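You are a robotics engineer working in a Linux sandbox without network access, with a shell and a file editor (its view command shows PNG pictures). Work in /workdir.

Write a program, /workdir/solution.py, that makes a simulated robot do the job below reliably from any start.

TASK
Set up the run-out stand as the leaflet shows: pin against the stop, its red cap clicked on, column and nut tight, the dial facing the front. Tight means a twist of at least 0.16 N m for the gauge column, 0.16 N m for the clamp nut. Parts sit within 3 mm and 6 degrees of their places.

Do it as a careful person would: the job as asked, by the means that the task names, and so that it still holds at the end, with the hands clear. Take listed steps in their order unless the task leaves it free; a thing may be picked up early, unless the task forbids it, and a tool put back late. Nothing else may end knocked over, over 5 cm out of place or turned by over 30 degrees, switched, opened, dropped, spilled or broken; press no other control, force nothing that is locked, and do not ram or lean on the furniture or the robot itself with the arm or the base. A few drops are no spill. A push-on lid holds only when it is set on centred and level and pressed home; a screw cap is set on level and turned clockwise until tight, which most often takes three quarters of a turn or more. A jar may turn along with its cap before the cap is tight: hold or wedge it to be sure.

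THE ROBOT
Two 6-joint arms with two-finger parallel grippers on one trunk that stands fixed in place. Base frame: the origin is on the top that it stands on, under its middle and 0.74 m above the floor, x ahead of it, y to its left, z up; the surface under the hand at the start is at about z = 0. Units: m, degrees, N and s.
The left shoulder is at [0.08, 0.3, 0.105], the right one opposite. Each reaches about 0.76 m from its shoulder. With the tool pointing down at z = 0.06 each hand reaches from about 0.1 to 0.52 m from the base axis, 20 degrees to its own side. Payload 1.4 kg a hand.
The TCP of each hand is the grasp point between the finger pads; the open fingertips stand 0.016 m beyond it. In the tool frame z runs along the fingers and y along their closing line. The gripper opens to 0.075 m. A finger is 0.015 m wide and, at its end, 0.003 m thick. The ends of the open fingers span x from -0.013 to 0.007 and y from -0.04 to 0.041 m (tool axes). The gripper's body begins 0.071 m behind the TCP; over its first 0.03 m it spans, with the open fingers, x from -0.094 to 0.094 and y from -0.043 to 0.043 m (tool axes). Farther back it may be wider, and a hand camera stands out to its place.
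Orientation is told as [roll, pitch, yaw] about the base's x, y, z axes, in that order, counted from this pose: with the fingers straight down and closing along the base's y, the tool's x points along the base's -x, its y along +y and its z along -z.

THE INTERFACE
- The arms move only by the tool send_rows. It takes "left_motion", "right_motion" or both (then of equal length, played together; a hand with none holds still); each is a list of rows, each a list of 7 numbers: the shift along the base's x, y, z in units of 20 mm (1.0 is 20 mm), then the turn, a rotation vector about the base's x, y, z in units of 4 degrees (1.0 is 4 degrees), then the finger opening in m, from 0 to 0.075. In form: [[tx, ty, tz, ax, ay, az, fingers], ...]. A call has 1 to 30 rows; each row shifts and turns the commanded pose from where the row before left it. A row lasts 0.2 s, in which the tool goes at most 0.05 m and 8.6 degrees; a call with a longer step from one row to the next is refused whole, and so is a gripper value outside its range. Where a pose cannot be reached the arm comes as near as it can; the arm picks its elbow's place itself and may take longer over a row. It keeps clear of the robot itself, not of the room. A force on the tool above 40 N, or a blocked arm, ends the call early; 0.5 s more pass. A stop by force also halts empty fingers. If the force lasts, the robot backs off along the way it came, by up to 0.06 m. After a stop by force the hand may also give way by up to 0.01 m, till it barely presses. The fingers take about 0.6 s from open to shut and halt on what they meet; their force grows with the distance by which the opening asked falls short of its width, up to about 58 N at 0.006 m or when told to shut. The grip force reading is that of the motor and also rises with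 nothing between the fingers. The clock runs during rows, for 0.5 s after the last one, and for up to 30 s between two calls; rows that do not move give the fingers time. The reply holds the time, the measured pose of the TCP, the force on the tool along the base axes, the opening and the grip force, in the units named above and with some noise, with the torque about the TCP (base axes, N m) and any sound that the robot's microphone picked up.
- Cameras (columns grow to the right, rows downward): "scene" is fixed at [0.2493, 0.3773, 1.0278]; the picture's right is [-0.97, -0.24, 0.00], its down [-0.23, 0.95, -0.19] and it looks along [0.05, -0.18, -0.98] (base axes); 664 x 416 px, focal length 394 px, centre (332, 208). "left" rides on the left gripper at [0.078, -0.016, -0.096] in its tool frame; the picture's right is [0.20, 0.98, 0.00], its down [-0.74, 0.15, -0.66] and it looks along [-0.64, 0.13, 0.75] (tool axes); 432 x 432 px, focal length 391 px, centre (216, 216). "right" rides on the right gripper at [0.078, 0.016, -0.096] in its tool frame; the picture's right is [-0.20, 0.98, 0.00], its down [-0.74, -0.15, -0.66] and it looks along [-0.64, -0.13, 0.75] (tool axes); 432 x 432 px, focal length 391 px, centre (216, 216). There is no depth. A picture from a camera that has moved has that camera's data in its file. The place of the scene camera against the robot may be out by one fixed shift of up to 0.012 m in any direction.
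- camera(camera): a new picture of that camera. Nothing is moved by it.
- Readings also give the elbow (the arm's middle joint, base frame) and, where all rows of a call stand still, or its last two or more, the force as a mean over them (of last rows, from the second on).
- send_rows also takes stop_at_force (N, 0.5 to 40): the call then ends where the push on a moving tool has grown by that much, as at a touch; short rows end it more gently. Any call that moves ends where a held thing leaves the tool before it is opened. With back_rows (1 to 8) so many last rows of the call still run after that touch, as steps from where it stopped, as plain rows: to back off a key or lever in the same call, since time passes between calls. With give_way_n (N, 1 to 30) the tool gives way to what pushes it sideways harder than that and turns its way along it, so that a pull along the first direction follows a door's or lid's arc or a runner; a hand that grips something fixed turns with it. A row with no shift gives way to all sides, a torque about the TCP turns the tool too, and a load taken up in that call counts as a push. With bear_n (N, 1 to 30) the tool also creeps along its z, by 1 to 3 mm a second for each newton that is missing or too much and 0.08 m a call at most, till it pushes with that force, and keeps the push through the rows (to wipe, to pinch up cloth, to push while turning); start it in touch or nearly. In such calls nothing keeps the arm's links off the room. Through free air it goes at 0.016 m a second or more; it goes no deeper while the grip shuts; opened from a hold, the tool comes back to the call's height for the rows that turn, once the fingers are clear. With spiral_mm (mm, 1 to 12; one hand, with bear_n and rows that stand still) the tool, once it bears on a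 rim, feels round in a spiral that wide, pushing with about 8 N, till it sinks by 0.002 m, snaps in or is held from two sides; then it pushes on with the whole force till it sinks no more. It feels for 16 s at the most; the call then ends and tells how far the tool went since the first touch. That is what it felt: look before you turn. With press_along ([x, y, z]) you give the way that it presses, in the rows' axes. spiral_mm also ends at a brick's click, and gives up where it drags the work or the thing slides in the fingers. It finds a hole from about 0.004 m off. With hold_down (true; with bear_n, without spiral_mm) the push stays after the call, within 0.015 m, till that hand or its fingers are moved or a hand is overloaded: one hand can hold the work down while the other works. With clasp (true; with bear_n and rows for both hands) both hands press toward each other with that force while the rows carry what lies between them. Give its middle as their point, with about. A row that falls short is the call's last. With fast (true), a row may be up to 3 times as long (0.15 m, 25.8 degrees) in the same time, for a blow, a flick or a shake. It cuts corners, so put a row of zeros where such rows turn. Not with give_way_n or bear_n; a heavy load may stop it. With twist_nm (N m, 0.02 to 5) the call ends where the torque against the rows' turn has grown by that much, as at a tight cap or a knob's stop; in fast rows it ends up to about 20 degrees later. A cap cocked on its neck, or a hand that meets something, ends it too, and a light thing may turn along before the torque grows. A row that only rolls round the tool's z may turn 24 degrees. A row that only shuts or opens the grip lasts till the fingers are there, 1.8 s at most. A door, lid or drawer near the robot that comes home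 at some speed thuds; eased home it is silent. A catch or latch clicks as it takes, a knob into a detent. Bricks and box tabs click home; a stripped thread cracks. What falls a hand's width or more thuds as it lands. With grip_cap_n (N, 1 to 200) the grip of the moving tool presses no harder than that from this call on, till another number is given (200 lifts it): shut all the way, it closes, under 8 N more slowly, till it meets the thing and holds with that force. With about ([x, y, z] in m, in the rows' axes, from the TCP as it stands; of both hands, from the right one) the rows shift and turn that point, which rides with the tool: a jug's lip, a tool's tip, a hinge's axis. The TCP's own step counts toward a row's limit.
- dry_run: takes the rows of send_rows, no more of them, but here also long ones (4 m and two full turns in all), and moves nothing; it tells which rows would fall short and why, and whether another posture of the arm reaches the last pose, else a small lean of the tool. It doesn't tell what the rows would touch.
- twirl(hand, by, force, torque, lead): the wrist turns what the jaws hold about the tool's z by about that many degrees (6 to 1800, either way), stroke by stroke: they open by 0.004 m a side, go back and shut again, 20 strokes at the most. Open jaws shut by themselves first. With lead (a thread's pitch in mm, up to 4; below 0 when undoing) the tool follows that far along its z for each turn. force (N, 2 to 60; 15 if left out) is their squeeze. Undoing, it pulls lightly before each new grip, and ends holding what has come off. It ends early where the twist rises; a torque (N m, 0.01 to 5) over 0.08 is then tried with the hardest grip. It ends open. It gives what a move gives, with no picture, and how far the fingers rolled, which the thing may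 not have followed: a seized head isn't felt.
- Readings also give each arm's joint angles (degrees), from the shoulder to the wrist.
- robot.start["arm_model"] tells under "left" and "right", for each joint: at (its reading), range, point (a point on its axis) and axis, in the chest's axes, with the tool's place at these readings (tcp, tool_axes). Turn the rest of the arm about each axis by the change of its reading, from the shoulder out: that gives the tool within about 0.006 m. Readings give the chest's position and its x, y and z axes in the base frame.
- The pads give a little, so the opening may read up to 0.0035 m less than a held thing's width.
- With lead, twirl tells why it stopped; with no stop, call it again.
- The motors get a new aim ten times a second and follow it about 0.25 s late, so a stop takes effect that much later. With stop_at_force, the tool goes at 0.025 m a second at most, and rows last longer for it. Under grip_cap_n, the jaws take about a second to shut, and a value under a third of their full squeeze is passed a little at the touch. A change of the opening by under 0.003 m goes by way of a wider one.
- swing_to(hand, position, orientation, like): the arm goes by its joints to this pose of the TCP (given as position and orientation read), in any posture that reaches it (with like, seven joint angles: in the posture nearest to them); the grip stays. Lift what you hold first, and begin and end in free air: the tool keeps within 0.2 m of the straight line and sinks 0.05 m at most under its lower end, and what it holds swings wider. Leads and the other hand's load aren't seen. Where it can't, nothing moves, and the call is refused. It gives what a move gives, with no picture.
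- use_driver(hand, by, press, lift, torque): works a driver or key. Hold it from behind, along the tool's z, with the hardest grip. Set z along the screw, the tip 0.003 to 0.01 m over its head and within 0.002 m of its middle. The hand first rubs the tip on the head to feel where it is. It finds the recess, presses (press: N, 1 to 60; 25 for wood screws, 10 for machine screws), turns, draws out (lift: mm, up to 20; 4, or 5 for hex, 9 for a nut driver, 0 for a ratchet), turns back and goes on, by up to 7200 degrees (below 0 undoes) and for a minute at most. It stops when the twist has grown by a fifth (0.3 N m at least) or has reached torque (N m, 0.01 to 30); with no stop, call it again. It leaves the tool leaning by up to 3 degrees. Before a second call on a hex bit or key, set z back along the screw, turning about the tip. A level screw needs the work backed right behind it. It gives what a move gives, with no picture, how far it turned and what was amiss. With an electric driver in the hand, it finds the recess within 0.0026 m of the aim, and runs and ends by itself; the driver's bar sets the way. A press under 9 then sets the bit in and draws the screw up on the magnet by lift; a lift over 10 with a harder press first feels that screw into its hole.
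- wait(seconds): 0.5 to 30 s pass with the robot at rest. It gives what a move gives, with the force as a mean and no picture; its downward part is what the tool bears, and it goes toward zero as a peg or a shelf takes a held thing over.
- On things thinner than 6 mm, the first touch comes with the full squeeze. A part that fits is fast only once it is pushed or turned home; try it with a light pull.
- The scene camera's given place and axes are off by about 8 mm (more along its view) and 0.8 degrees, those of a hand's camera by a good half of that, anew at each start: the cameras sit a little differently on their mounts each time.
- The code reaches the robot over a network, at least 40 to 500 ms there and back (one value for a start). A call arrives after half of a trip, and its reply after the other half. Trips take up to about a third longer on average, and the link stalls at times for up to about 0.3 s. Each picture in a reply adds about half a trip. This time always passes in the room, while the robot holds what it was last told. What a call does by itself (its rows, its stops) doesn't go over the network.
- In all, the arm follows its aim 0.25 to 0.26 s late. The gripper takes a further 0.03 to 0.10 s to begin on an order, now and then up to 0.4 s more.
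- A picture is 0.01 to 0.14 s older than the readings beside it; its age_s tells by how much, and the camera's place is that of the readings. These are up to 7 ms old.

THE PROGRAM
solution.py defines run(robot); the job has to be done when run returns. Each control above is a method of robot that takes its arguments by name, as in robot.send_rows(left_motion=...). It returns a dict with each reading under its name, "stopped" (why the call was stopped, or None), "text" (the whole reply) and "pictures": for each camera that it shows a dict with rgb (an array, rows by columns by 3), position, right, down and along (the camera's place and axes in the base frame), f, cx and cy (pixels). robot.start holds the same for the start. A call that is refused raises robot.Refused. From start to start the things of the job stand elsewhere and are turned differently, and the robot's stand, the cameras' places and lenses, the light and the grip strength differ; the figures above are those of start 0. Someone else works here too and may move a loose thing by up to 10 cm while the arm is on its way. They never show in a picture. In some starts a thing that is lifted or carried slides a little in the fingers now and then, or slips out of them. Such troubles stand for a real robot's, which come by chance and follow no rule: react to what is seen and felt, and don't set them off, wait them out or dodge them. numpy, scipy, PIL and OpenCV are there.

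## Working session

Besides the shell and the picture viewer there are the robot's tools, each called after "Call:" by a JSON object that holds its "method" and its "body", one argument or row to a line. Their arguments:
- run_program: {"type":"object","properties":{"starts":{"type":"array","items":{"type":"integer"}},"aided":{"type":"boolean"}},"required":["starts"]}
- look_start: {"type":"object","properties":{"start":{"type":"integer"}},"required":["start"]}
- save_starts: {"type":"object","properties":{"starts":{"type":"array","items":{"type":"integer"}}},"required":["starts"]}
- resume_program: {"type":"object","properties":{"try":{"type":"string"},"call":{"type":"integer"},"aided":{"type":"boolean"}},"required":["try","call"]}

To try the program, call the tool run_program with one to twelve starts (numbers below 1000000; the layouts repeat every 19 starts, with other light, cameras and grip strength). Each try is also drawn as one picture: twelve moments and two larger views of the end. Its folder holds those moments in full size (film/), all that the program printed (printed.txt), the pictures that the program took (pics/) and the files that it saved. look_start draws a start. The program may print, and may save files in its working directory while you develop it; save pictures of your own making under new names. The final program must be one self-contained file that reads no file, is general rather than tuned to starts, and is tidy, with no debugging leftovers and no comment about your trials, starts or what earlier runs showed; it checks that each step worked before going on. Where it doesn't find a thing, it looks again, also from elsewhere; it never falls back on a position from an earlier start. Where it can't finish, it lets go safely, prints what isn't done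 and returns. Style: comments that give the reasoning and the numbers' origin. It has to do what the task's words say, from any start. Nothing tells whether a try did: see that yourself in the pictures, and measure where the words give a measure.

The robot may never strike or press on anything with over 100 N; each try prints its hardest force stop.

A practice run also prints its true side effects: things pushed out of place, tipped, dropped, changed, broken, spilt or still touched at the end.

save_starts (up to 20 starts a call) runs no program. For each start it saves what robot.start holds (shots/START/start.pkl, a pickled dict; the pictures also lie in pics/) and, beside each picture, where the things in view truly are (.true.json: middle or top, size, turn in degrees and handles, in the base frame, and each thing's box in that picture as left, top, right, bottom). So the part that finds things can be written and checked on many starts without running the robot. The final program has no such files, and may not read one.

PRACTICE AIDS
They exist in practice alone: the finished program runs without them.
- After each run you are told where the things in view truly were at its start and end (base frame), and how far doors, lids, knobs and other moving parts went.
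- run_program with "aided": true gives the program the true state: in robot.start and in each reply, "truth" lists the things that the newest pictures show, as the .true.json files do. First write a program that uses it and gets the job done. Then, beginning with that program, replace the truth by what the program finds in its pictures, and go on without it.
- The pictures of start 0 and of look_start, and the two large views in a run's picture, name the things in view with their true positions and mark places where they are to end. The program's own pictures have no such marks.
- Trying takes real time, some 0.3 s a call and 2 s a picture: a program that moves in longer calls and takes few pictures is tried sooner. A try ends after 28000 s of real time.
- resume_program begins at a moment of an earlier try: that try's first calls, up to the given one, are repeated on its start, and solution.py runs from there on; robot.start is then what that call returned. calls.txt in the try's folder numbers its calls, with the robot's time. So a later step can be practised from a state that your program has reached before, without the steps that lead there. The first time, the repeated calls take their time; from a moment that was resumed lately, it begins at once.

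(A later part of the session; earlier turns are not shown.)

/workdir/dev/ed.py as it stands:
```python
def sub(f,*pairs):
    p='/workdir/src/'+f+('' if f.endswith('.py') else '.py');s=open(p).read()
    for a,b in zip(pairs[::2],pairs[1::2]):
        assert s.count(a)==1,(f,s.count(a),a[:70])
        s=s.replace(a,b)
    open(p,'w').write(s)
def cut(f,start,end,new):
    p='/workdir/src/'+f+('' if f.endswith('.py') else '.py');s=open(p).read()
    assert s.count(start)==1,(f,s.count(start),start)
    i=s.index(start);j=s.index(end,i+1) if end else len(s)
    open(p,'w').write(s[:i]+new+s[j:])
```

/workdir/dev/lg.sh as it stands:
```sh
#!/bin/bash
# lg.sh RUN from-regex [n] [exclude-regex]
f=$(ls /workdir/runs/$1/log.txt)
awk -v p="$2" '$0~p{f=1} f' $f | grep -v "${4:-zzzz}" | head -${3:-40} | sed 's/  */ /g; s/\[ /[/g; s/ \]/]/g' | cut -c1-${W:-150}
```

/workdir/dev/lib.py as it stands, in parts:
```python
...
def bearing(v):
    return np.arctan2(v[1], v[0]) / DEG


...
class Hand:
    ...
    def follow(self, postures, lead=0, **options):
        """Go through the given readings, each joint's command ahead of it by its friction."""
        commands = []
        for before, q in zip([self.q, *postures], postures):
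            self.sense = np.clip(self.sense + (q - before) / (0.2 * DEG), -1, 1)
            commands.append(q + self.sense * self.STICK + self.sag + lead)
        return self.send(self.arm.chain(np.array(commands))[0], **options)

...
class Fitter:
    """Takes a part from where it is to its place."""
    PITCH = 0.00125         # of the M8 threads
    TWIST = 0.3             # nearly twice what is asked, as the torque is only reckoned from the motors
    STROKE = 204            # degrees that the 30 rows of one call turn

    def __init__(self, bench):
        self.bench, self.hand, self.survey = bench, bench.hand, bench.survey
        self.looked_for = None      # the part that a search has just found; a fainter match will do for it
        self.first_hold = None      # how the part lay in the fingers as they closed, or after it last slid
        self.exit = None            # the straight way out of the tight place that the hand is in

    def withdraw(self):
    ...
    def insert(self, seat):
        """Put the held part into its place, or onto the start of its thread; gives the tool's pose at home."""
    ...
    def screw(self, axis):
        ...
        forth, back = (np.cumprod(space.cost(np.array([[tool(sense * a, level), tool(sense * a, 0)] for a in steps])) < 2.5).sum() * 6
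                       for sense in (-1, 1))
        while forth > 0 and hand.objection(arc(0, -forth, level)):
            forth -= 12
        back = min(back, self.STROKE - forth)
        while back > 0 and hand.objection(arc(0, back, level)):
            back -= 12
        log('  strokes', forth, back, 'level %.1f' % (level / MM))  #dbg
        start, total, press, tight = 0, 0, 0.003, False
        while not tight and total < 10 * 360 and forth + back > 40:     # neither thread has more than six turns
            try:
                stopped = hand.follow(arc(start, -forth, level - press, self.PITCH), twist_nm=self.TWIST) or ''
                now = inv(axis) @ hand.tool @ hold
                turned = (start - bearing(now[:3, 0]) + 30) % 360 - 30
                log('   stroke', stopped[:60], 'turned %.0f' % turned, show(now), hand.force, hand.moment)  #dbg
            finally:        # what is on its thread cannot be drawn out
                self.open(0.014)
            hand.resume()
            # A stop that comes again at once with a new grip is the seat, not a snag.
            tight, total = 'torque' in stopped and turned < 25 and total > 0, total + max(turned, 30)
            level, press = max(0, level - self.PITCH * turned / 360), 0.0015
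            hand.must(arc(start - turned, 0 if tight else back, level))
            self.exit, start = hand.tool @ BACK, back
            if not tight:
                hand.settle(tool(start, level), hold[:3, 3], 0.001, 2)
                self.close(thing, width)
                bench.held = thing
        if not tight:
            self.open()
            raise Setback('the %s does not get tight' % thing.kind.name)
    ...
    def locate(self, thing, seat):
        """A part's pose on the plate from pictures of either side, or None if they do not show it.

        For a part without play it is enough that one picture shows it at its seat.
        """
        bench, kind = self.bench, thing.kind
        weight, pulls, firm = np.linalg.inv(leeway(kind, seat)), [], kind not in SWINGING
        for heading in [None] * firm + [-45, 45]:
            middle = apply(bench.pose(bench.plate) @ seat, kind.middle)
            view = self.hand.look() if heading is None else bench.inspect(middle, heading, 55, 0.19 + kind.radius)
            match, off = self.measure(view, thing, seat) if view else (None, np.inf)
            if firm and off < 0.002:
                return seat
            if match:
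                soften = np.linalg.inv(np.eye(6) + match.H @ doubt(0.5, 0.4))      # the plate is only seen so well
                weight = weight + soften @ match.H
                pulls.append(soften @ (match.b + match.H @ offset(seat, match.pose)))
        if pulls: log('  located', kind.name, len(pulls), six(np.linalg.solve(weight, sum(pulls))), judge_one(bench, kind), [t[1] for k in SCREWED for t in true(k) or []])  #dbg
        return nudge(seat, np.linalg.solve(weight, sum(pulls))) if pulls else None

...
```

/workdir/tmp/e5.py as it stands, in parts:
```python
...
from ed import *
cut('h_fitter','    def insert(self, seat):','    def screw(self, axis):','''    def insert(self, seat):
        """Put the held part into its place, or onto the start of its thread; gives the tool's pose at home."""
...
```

```bash
cd /workdir; python - <<'E'
import sys; sys.path.insert(0,'dev')
from ed import *
sub('h_fitter','''    TWIST = 0.3             # nearly twice what is asked, as the torque is only reckoned from the motors
''','''    TWIST = {COLUMN: 0.25, NUT: 0.3}    # well over what is asked; on the column's shaft the pads slip at about 0.3
''','start, total, press, tight = 0, 0, 0.003, False','start, total, press, stopped, tight = 0, 0, 0.003, \'\', False',
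'''                stopped = hand.follow(arc(start, -forth, level - press, self.PITCH), twist_nm=self.TWIST) or ''
''','''                before, twist = stopped, self.TWIST[thing.kind]
                stopped = hand.follow(arc(start, -forth, level - press, self.PITCH), twist_nm=twist) or ''
''','''                turned = (start - bearing(now[:3, 0]) + 30) % 360 - 30
''','''                turned = (start - bearing(now[:3, 0]) + 30) % 360 - 30
                # Friction in the wrist stops a stroke now and then. At the seat the stop comes again at once
                # with the next grip, and the part holds against the hand as that eases back.
                tight = 'torque' in before and 'torque' in stopped and turned < 28 and hand.moment[2] < -0.12
''','''            # A stop that comes again at once with a new grip is the seat, not a snag.
            tight, total = 'torque' in stopped and turned < 25 and total > 0, total + max(turned, 30)
            level, press = max(0, level - self.PITCH * turned / 360), 0.0015
''','''            level, press, total = max(0, level - self.PITCH * turned / 360), 0.0015, total + max(turned, 60)
''','for heading in [None] * firm + [-45, 45]:','for heading in [None] * (firm and kind not in SCREWED) + [-45, 45]:      # from above, a height does not show')
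E
W=250 dev/lg.sh 025_start7 'STEP 8' 60 'sight|tempered|plate |rank|way round' | cut -c1-250 | awk '!(/objection/ && c++>6)'
```

```text
[2090] STEP 8 gauge arm t=1142
[2090] plan gauge arm direct inf
[2092] STEP 8 gauge arm no grip on the gauge arm is within reach t=1142
[2098] plate score 0.81 len 997 [-1.38 -0.46 -0.4 0.21 -0.12 0.12] 152
[2098] tempered [-1.44 -0.64 -0.37 0.09 -0.05 0.16]
[2099] seat vee block score 0.87 len 139 off 0.7 [-0.34 -0.38 -1.3 -2.26 0.62 0.16] 153
[2099] plate score 0.81 len 997 [-1.38 -0.46 -0.4 0.21 -0.12 0.12] 154
[2099] tempered [-1.44 -0.64 -0.37 0.09 -0.05 0.16]
[2099] seat vee block score 0.81 len 154 off 0.4 [-0.04 -0.16 -0.92 -1.28 0.4 -0.36] 155
[2100] plate score 0.81 len 997 [-1.38 -0.46 -0.4 0.21 -0.12 0.12] 156
[2100] tempered [-1.44 -0.64 -0.37 0.09 -0.05 0.16]
[2100] seat end stop score 0.80 len 61 off 1.3 [0.52 0.28 0.22 0.57 -1.65 2.11] 157
[2101] plate score 0.81 len 997 [-1.38 -0.46 -0.4 0.21 -0.12 0.12] 158
[2101] tempered [-1.44 -0.64 -0.37 0.09 -0.05 0.16]
[2101] seat test pin score 0.86 len 90 off 1.5 [0.14 0.04 -0.92 -0.92 0.92 0.] 159
[2102] plate score 0.81 len 997 [-1.38 -0.46 -0.4 0.21 -0.12 0.12] 160
[2102] tempered [-1.44 -0.64 -0.37 0.09 -0.05 0.16]
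[2102] seat red cap score 0.89 len 39 off 0.5 [0.19 -0.19 -0.11 0.4 -1.65 0.01] 161
[2102] doubtful []
[2102] plan gauge arm direct inf
[2106] STEP 8 gauge arm no grip on the gauge arm is within reach t=1149
[2114] objection left hand would fall short: row 19, 20, 21, 22, 23 (row 19: the arm would meet the robot's body; short by 0.011 m and 1.0 degrees; no clear posture reaches the last pose from here)
[2114] no route [-114. -23. 123. 81. 0. 64.]
[2116] objection left hand would fall short: row 13, 14, 15, 16, 17 (row 13: the arm would meet the robot's body; short by 0.041 m and 4.0 degrees; no clear posture reaches the last pose from here)
[2116] no route [-141. -50. 139. 77. -20. 40.]
[2117] objection left hand would fall short: row 19, 20, 21, 22, 23 (row 19: the arm would meet the robot's body; short by 0.011 m and 1.0 degrees; no clear posture reaches the last pose from here)
[2117] no route [-114. -23. 123. 81. 0. 64.]
[2119] objection left hand would fall short: row 13, 14, 15, 16, 17 (row 13: the arm would meet the robot's body; short by 0.041 m and 4.0 degrees; no clear posture reaches the last pose from here)
[2119] no route [-141. -50. 139. 77. -20. 40.]
[2122] objection left hand would fall short: row 16, 17, 18, 19, 20 (row 16: the arm would meet the robot's body; short by 0.04 m and 3.0 degrees; no clear posture reaches the last pose from here)
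[2122] no route [-81. -59. 139. 76. 3. -53.]
[2124] objection left hand would fall short: row 16, 17, 18, 19, 20 (row 16: the arm would meet the robot's body; short by 0.04 m and 3.0 degrees; no clear posture reaches the last pose from here)
[2124] no route [-81. -59. 139. 76. 3. -53.]
[2124] no route [-147. -54. 139. 82. -21. 34.]
[2125] objection left hand would fall short: row 17, 18, 19, 20, 21, 22, 23 (row 17: the arm would meet the robot's body; short by 0.011 m and 6.0 degrees; no clear posture reaches the last pose from here)
[2125] no route [-82. -27. 125. 83. 0. -84.]
[2125] no route [-85. -22. 122. 81. 0. -57.]
[2126] no route [-90. -18. 120. 80. 0. -32.]
[2127] no route [-114. -23. 123. 81. 0. 64.]
[2131] no route [-141. -50. 139. 77. -20. 40.]
[2131] no route [-147. -54. 139. 82. -21. 34.]
[2131] no route [-82. -27. 125. 83. 0. -84.]
[2132] no route [-85. -22. 122. 81. 0. -57.]
[2133] no route [-90. -18. 120. 80. 0. -32.]
[2135] no route [-87. -58. 137. 78. 1. -29.]
[2137] no route [-114. -27. 125. 83. 0. 64.]
[2138] no route [-114. -27. 125. 83. 0. 64.]
[2140] no route [-81. -59. 139. 76. 3. -53.]
[2140] no route [-147. -54. 139. 82. -21. 34.]
```

```bash
cd /workdir; W=260 dev/lg.sh 025_start8 'STEP 4' 50 'sight|tempered|plate |rank|slide' | cut -c1-260; grep -A12 'STEP 8' runs/022_start7/log.txt | grep -E 'plan|pick|gripped|STOP' | cut -c1-200;  grep -A32 'STEP 4' runs/022_start8/log.txt | grep -E 'plan|pick|gripped|STOP|set down' | cut -c1-200
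```

```text
[1212] STEP 4 red cap t=461
[1213] plan red cap direct 6.5
[1217] pick red cap [-5.8 0. 17.9] [180. 40. 180.] [-58. -14. 126. 30. 2. -0.]
[1218] sight red cap score 0.83 len 87 [-1.67 -1.24 0.3 -0.46 0.17 -0.18] 90
[1224] gripped 0.0347 56.0 [0.81 -0.8 0.11 0.01 -0.03 -0.05]
[1226] hold score 0.84 len 57 [-0.25 0.52 -1.22 -0.02 -0.81 -0.24] tilt 1.3 z 23.9 [(0, 22)] 91
[1229] objection left hand would fall short: row 17, 18, 19, 20, 22, 23 (row 17: the arm would meet the robot's body; short by 0.006 m and 6.0 degrees; no clear posture reaches the last pose from here; it does with th
[1229] no route [-102. -14. 143. 83. -42. 48.]
[1229] STEP 4 red cap the arm cannot bring the red cap to its place t=477
[1230] STEP 4 red cap the arm cannot bring the red cap to its place t=477
[1259] set down [490.9 317.7 45.5] [0. 0. 0.] False cost 10
[1261] hold score 0.85 len 56 [-0.22 0.52 -1.23 -0.06 -0.46 -0.19] tilt 0.1 z 70.6 [(0, 72)] 92
[1266] slide level 1.9 short 0.5 [-0.9 -0.6 0.] [0.2 -0.1 0.] [1.4 -0.2 -0.4]
[1267] slide level -0.1 short -0.7 [0. -0.1 0.] [-0.1 0.1 -0.1] [0.1 0.8 1.7]
[1268] slide level -2.1 short -1.5 [0. -0.1 0.] [-0.1 0.1 -0.] [-2.5 1.9 3.8]
[1278] plate score 0.72 len 819 [0.78 -2.05 -2.15 -0.23 -0.47 0.36] 93
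[1278] tempered [0.86 -2.22 -1.89 -0.21 -0.43 0.34]
[1278] seat vee block score 0.75 len 163 off 0.7 [0.36 -0. -1.26 -1.31 -0.67 0.18] 94
[1278] plate score 0.72 len 819 [0.78 -2.05 -2.15 -0.23 -0.47 0.36] 95
[1278] tempered [0.86 -2.22 -1.89 -0.21 -0.43 0.34]
[1279] seat vee block score 0.77 len 155 off 0.9 [0.07 -0.44 -1.83 -2.63 -0.71 0.23] 96
[1281] plate score 0.72 len 819 [0.78 -2.05 -2.15 -0.23 -0.47 0.36] 97
[1281] tempered [0.86 -2.22 -1.89 -0.21 -0.43 0.34]
[1281] seat end stop score 0.88 len 95 off 1.4 [0.99 1.1 -0.47 0.67 -2.55 1.19] 98
[1282] plate score 0.72 len 819 [0.78 -2.05 -2.15 -0.23 -0.47 0.36] 99
[1282] tempered [0.86 -2.22 -1.89 -0.21 -0.43 0.34]
[1283] seat test pin score 0.86 len 136 off 1.7 [-0.71 -0.53 -1.69 -0.09 0.17 -0.] 100
[1283] doubtful []
[1284] plan red cap direct 5.1
[1289] pick red cap [-7.8 0. 15.5] [180. 60. 180.] [13. -6. 125. 7. 24. 13.]
[1290] sight red cap score 0.84 len 51 [-0.34 2.01 -0.85 0.25 -1.27 0.07] 101
[1296] gripped 0.0346 56.1 [-0.39 -0.52 -0.02 -0.08 0.05 -0.16]
[1299] hold score 0.81 len 86 [0.47 0. 0.25 0.23 1.39 -0.41] tilt 0.3 z 66.9 [(0, 68)] 102
[1306] objection left hand would fall short: row 19, 20, 21 (row 19: the arm would meet the robot's body; short by 0.009 m and 1.0 degrees; no clear posture reaches the last pose from here; it does with the tool turne
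[1306] no route [-80. -21. 132. 89. -26. 82.]
[1311] objection left hand would fall short: row 18, 19, 20 (row 18: the arm would meet the robot's body; short by 0.014 m and 3.0 degrees; no clear posture reaches the last pose from here; it does with the tool turne
[1311] no route [-83. -37. 138. 86. -27. 79.]
[1311] STEP 4 red cap the arm cannot bring the red cap to its place t=529
[1312] STEP 4 red cap the arm cannot bring the red cap to its place t=529
[1334] set down [490.9 317.7 45.5] [0. 0. 0.] False cost 11
[1336] hold score 0.82 len 86 [0.77 0.38 -0.2 0.03 1.23 -0.35] tilt 0.6 z 70.2 [(0, 72)] 103
[1342] slide level 1.8 short 1.6 [0.1 -0.1 0.] [-0. -0.2 0.1] [-1.3 -0.8 -1.2]
[1343] slide level -0.2 short -0.5 [-0. 0.8 0.] [-0.1 0.1 0.] [-0.9 0.1 0.]
[1344] slide level -2.2 short -1.4 [0.3 -0.3 0.] [-0. 0. 0.1] [-0.4 0.5 1.7]
[1354] plate score 0.73 len 804 [1.4 -1.35 -2.14 -0.26 -0.4 0.07] 104
[1354] tempered [1.47 -1.55 -1.8 -0.21 -0.35 0.09]
[1354] seat vee block score 0.74 len 160 off 0.7 [0.15 0.05 -0.73 -1.3 -0.02 0.04] 105
[1355] plate score 0.73 len 804 [1.4 -1.35 -2.14 -0.26 -0.4 0.07] 106
[1355] tempered [1.47 -1.55 -1.8 -0.21 -0.35 0.09]
[1355] seat vee block score 0.75 len 154 off 0.9 [0.1 -0.42 -1.86 -2.58 -0.78 0.12] 107
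[1335]  plan gauge arm direct inf
[1336]  plan gauge arm direct inf
[1346]    STOP stopped in row 6 (left hand): the force on the tool changed by as much as was asked; the commanded pose now lies on the row's line, as far along as the tool got [-0.1  0.1  2.2] 0.0
[1348]  plan gauge arm direct 3.5
[1353]  pick gauge arm [-0.  18.6 18.9] [-180.   10.  -90.] [-83. -19. 120.  72.   4.  24.]
[1356]    STOP left hand out of reach, approached as far as the arm can [0.4 0.  1. ] 0.0495
[1356]  plan gauge arm direct inf
[1357]  plan gauge arm direct inf
[1371]  plan gauge arm direct inf
[1401]  plan gauge arm direct 5.9
[1408]  pick gauge arm [-0.  18.6 18.9] [-180.   10.  -90.] [-83. -20. 121.  72.   3.  21.]
[1412]   gripped 0.0294 51.9 [-0.47 -0.05 -0.3  -0.03  0.02  0.14]
[ 833]  plan red cap direct inf via 14.9 84
[ 838]  pick red cap [-1.6  0.  19.9] [180.  10. 180.] [-59.  14.  87.  70.   1.  -1.]
[ 845]   gripped 0.0345 56.4 [ 0.55  1.06  0.42 -0.07 -0.07  0.38]
[ 857]   set down [490.3 318.2  45.6] [0. 0. 0.] False cost 11
[ 867]  plan red cap direct 5.9
[ 870]  pick red cap [-7.8  0.  15.5] [180.  60. 180.] [ 13.  -6. 125.   7.  25.  13.]
[ 877]   gripped 0.034 56.0 [ 0.05 -0.26 -0.91 -0.01  0.2   0.12]
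[ 903]   set down [490.3 318.1  45.6] [0. 0. 0.] False cost 13
[ 916]  plan red cap direct 6.3
[ 921]  pick red cap [ 6.9  0.  16.8] [180. -50. 180.] [-25.  24.  91.  61. -49.  96.]
[ 928]   gripped 0.0347 55.5 [ 0.25 -0.03  0.9  -0.24 -0.09 -0.17]
```

```bash
cd /workdir; wc -l src/*.py; ls dev; ls runs | tail -30
```

```text
   271 src/a_geometry.py
   213 src/b_parts.py
   172 src/c_arm.py
   208 src/d_view.py
   400 src/e_hand.py
   209 src/f_bench.py
   361 src/g_finder.py
   576 src/h_fitter.py
   129 src/i_job.py
  2539 total
arm.py
ba.py
basefit.py
build.py
capsum.py
data.py
debug.py
ed.py
explore_head.py
fing0.py
fitparts.py
kin.py
lg.sh
lib.py
mc.py
mont.py
screwsum.py
seed.py
sm.py
st.py
t1.py
t10.py
t11.py
t12.py
t13.py
t14.py
t15.py
t16.py
t17.py
t18.py
t19.py
t2.py
t20.py
t21.py
t22.py
t23.py
t24.py
t25.py
t26.py
t27.py
t28.py
t29.py
t3.py
t4.py
t5.py
t6.py
t7.py
t8.py
t9.py
vis.py
x1.py
x2.py
x3.py
x4.py
x5.py
x6.py
x_drop.py
x_keep.py
022_start2
022_start3
022_start6
022_start7
022_start8
023_start11
024_start1
024_start11
024_start12
024_start13
024_start14
024_start15
024_start16
024_start4
024_start5
024_start9
025_start0
025_start10
025_start11
025_start12
025_start17
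025_start18
025_start2
025_start3
025_start6
025_start7
025_start8
025_start9
026_start6
027_start6
```

```bash
cd /workdir; cat src/c_arm.py
```

```text
# ---------------------------------------------------------------- the arm and its errors

def read_pose(reply, side):
    R = Rotation.from_euler('xyz', reply[side + '_orientation'], degrees=True).as_matrix()
    return frame(R @ DOWN, reply[side + '_position'])


def camera_pose(picture):
    axes = np.array([picture['right'], picture['down'], picture['along']]).T
    return frame(Rotation.from_matrix(axes).as_matrix(), picture['position'])


class Arm:
    """A turn about z, three hinges about y, then x and z through the wrist point.

    Lengths and limits come from arm_model. Angles count from the arm standing straight up.
    """

    def __init__(self, start, side):
        model, real = start['arm_model'][side], [0, 1, 3, 4, 5, 6]     # the third joint is a blank
        chest = np.array(start['chest position'])
        point, axis = np.array(model['point'])[real] + chest, unit(np.array(model['axis'])[real])
        tool = frame(Rotation.from_matrix(np.array(model['tool_axes']).T).as_matrix(), model['tcp'] + chest)
        wrist = point[5] + axis[5] * (axis[5] @ (point[4] - point[5]))
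        self.foot = np.r_[point[0, :2], 0.0]
        self.shoulder = np.array([np.linalg.norm((point[1] - self.foot)[:2]), point[1, 2]])
        self.links = np.linalg.norm(np.diff(np.r_[point[1:4], [wrist]], axis=0), axis=1)
        self.wrist = apply(inv(tool), wrist)
        q = self.solve(tool)
        sign = np.sign((self.chain(q)[1] * axis).sum(1))
        travel = DEG * (np.array(model['range'])[real] - np.array(model['at'])[real, None])
        self.limits = np.sort(q[:, None] + sign[:, None] * travel, axis=1)

    def chain(self, q):
        """The tool's pose, the joints' axes and a point on each, for one posture or a stack."""
        c, s = np.cos(q)[..., None], np.sin(q)[..., None]
        ahead = c[..., 0, :] * X + s[..., 0, :] * Y
        left = np.cross(Z, ahead)
        points = [self.foot + 0 * ahead, self.foot + self.shoulder[0] * ahead + self.shoulder[1] * Z]
        for i, length in enumerate(self.links):
            pitch = q[..., 1:i + 2].sum(-1)[..., None]
            along = np.sin(pitch) * ahead + np.cos(pitch) * Z
            points.append(points[-1] + length * along)
        x = np.cross(left, along)
        y, z = c[..., 4, :] * left + s[..., 4, :] * along, c[..., 4, :] * along - s[..., 4, :] * left
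        T = np.zeros(q.shape[:-1] + (4, 4)) + np.eye(4)
        T[..., :3, :3] = np.stack([c[..., 5, :] * x + s[..., 5, :] * y, c[..., 5, :] * y - s[..., 5, :] * x, z], -1)
        T[..., :3, 3] = points[-1] - T[..., :3, :3] @ self.wrist
        return T, np.stack([Z + 0 * z, left, left, left, x, z], -2), np.stack(points + points[-1:], -2)

    def solve(self, T):
        """The joint angles for one pose or a stack; NaN beyond the arm's length."""
        R = T[..., :3, :3]
        w = T[..., :3, 3] + R @ self.wrist - self.foot
        heading = np.arctan2(w[..., 1], w[..., 0])
        c, s = np.cos(heading)[..., None], np.sin(heading)[..., None]
        ahead, left = c * R[..., 0, :] + s * R[..., 1, :], c * R[..., 1, :] - s * R[..., 0, :]
        pitch = np.arctan2(ahead[..., 2], R[..., 2, 2]) % (2 * np.pi)
        a, b, drop = self.links
        r = np.hypot(w[..., 0], w[..., 1]) - self.shoulder[0] - drop * np.sin(pitch)
        z = w[..., 2] - self.shoulder[1] - drop * np.cos(pitch)
        with np.errstate(invalid='ignore'):
            elbow = np.arccos((r * r + z * z - a * a - b * b) / (2 * a * b))
        lift = np.arctan2(r, z) - np.arctan2(b * np.sin(elbow), a + b * np.cos(elbow))
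        side, roll = -np.arcsin(np.clip(left[..., 2], -1, 1)), np.arctan2(left[..., 0], left[..., 1])
        return np.stack([heading, lift, elbow, pitch - lift - elbow, side, roll], -1)

    def margin(self, q):
        """Degrees to the nearest joint limit; an elbow within 10 degrees of straight counts as one."""
        room = np.minimum(q - self.limits[:, 0], self.limits[:, 1] - q).min(-1)
        return np.nan_to_num(np.minimum(room, q[..., 2] - 10 * DEG) / DEG, nan=-99)


class Survey:
    """Least squares over all sightings, for the arm's errors and the things' places together.

    The errors are an offset of each joint, a sag of the three hinges that grows with the
    lever of what hangs on them, and the camera's seat on the hand.
    """
    PLAY = 0.12 * DEG       # what stays unexplained in each joint from one posture to the next
    USUAL = DEG * np.array([0, 0, 0, 0, 0, 0, 0.45, 1.5, 1.5])
    # An offset of the first joint would only turn the whole map, so it is held at zero.
    SPREAD = DEG * np.array([0.01, 0.7, 0.7, 3, 3, 3, 0.5, 0.7, 0.7])

    def __init__(self, arm, mount):
        self.arm, self.mount = arm, mount
        self.errors = self.USUAL.copy()
        self.mount_prior = (mount, doubt(4, 0.4))
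        self.poses, self.priors, self.sightings = {}, {}, []
        self.adjust(1)

    @staticmethod
    def effect(q):
        """How the nine error terms enter the six joints."""
        reach = np.sin(np.cumsum(q[..., 1:4], -1)) * [1.0, 0.63, 0.3]      # each link's share of the load
        lever = np.cumsum(reach[..., ::-1], -1)[..., ::-1] - [1.0, 0.6, 0]   # counted from mid-table
        E = np.zeros(q.shape + (9,))
        E[..., range(6), range(6)] = 1
        E[..., [1, 2, 3], [6, 7, 8]] = lever
        return E

    def true_joints(self, q):
        return q + self.effect(q) @ self.errors

    def motor_joints(self, T):
        """The readings at which the tool truly is at T."""
        true = q = self.arm.solve(T)
        for _ in range(2):
            q = true - self.effect(q) @ self.errors
        return q

    def tool(self, q):
        return self.arm.chain(self.true_joints(q))[0]

    def camera(self, q):
        return self.tool(q) @ self.mount

    def _linearise(self, q, pose):
        """The pose in the camera's frame, and how it changes with the errors and with play."""
        tool, axes, points = self.arm.chain(self.true_joints(q))
        R, seen = pose[:3, :3], inv(tool @ self.mount) @ pose
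        joints = -np.c_[np.cross(axes, pose[:3, 3] - points) @ R, axes @ R].T
        play = joints @ joints.T * self.PLAY ** 2 + doubt(0.2, 0.15)
        return seen, np.c_[joints @ self.effect(q), -carried(seen)], play

    def _columns(self, key):
        return np.r_[:15, 15 + 6 * list(self.poses).index(key) + np.arange(6)]

    def expect(self, q, key):
        """Where the camera should see a thing, with the covariance of that."""
        seen, J, play = self._linearise(q, self.poses[key])
        J, columns = np.c_[J, np.eye(6)], self._columns(key)
        return seen, J @ self.covariance[np.ix_(columns, columns)] @ J.T + play

    def view_doubt(self, q, pose):
        """The covariance that the arm's errors alone give to the sight of a pose."""
        _, J, play = self._linearise(q, pose)
        return J @ self.covariance[:15, :15] @ J.T + play

    def place(self, key, pose, covariance):
        self.poses[key], self.priors[key] = pose, (pose, covariance)
        self.adjust(1)

    def add(self, key, q, match):
        soften = np.linalg.inv(np.eye(6) + match.H @ self._linearise(q, self.poses[key])[2])
        self.sightings.append((key, q, match.pose, soften @ match.H, soften @ match.b))
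        self.adjust(2)

    def adjust(self, rounds):
        size = 15 + 6 * len(self.poses)
        for _ in range(rounds):
            A, g = np.zeros((size, size)), np.zeros(size)
            A[:9, :9], g[:9] = np.diag(self.SPREAD ** -2), (self.USUAL - self.errors) / self.SPREAD ** 2
            bodies = [(self.mount, self.mount_prior)] + [(self.poses[k], self.priors[k]) for k in self.poses]
            for i, (now, (mean, covariance)) in enumerate(bodies):
                block = slice(9 + 6 * i, 15 + 6 * i)
                A[block, block] = np.linalg.inv(covariance)
                g[block] = A[block, block] @ offset(now, mean)
            for key, q, seen, H, b in self.sightings:
                expected, J, _ = self._linearise(q, self.poses[key])
                J, columns, miss = np.c_[J, np.eye(6)], self._columns(key), offset(expected, seen)
                trust = 1 / np.sqrt(1 + miss @ H @ miss / 12)       # a wrong match must not drag the rest along
                A[np.ix_(columns, columns)] += trust * J.T @ H @ J
                g[columns] += trust * J.T @ (b + H @ miss)
            self.covariance = np.linalg.inv(A)
            step = self.covariance @ g
            self.errors = self.errors + step[:9]
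            self.mount = nudge(self.mount, step[9:15])
            for key in self.poses:
                self.poses[key] = nudge(self.poses[key], step[self._columns(key)[15:]])
```

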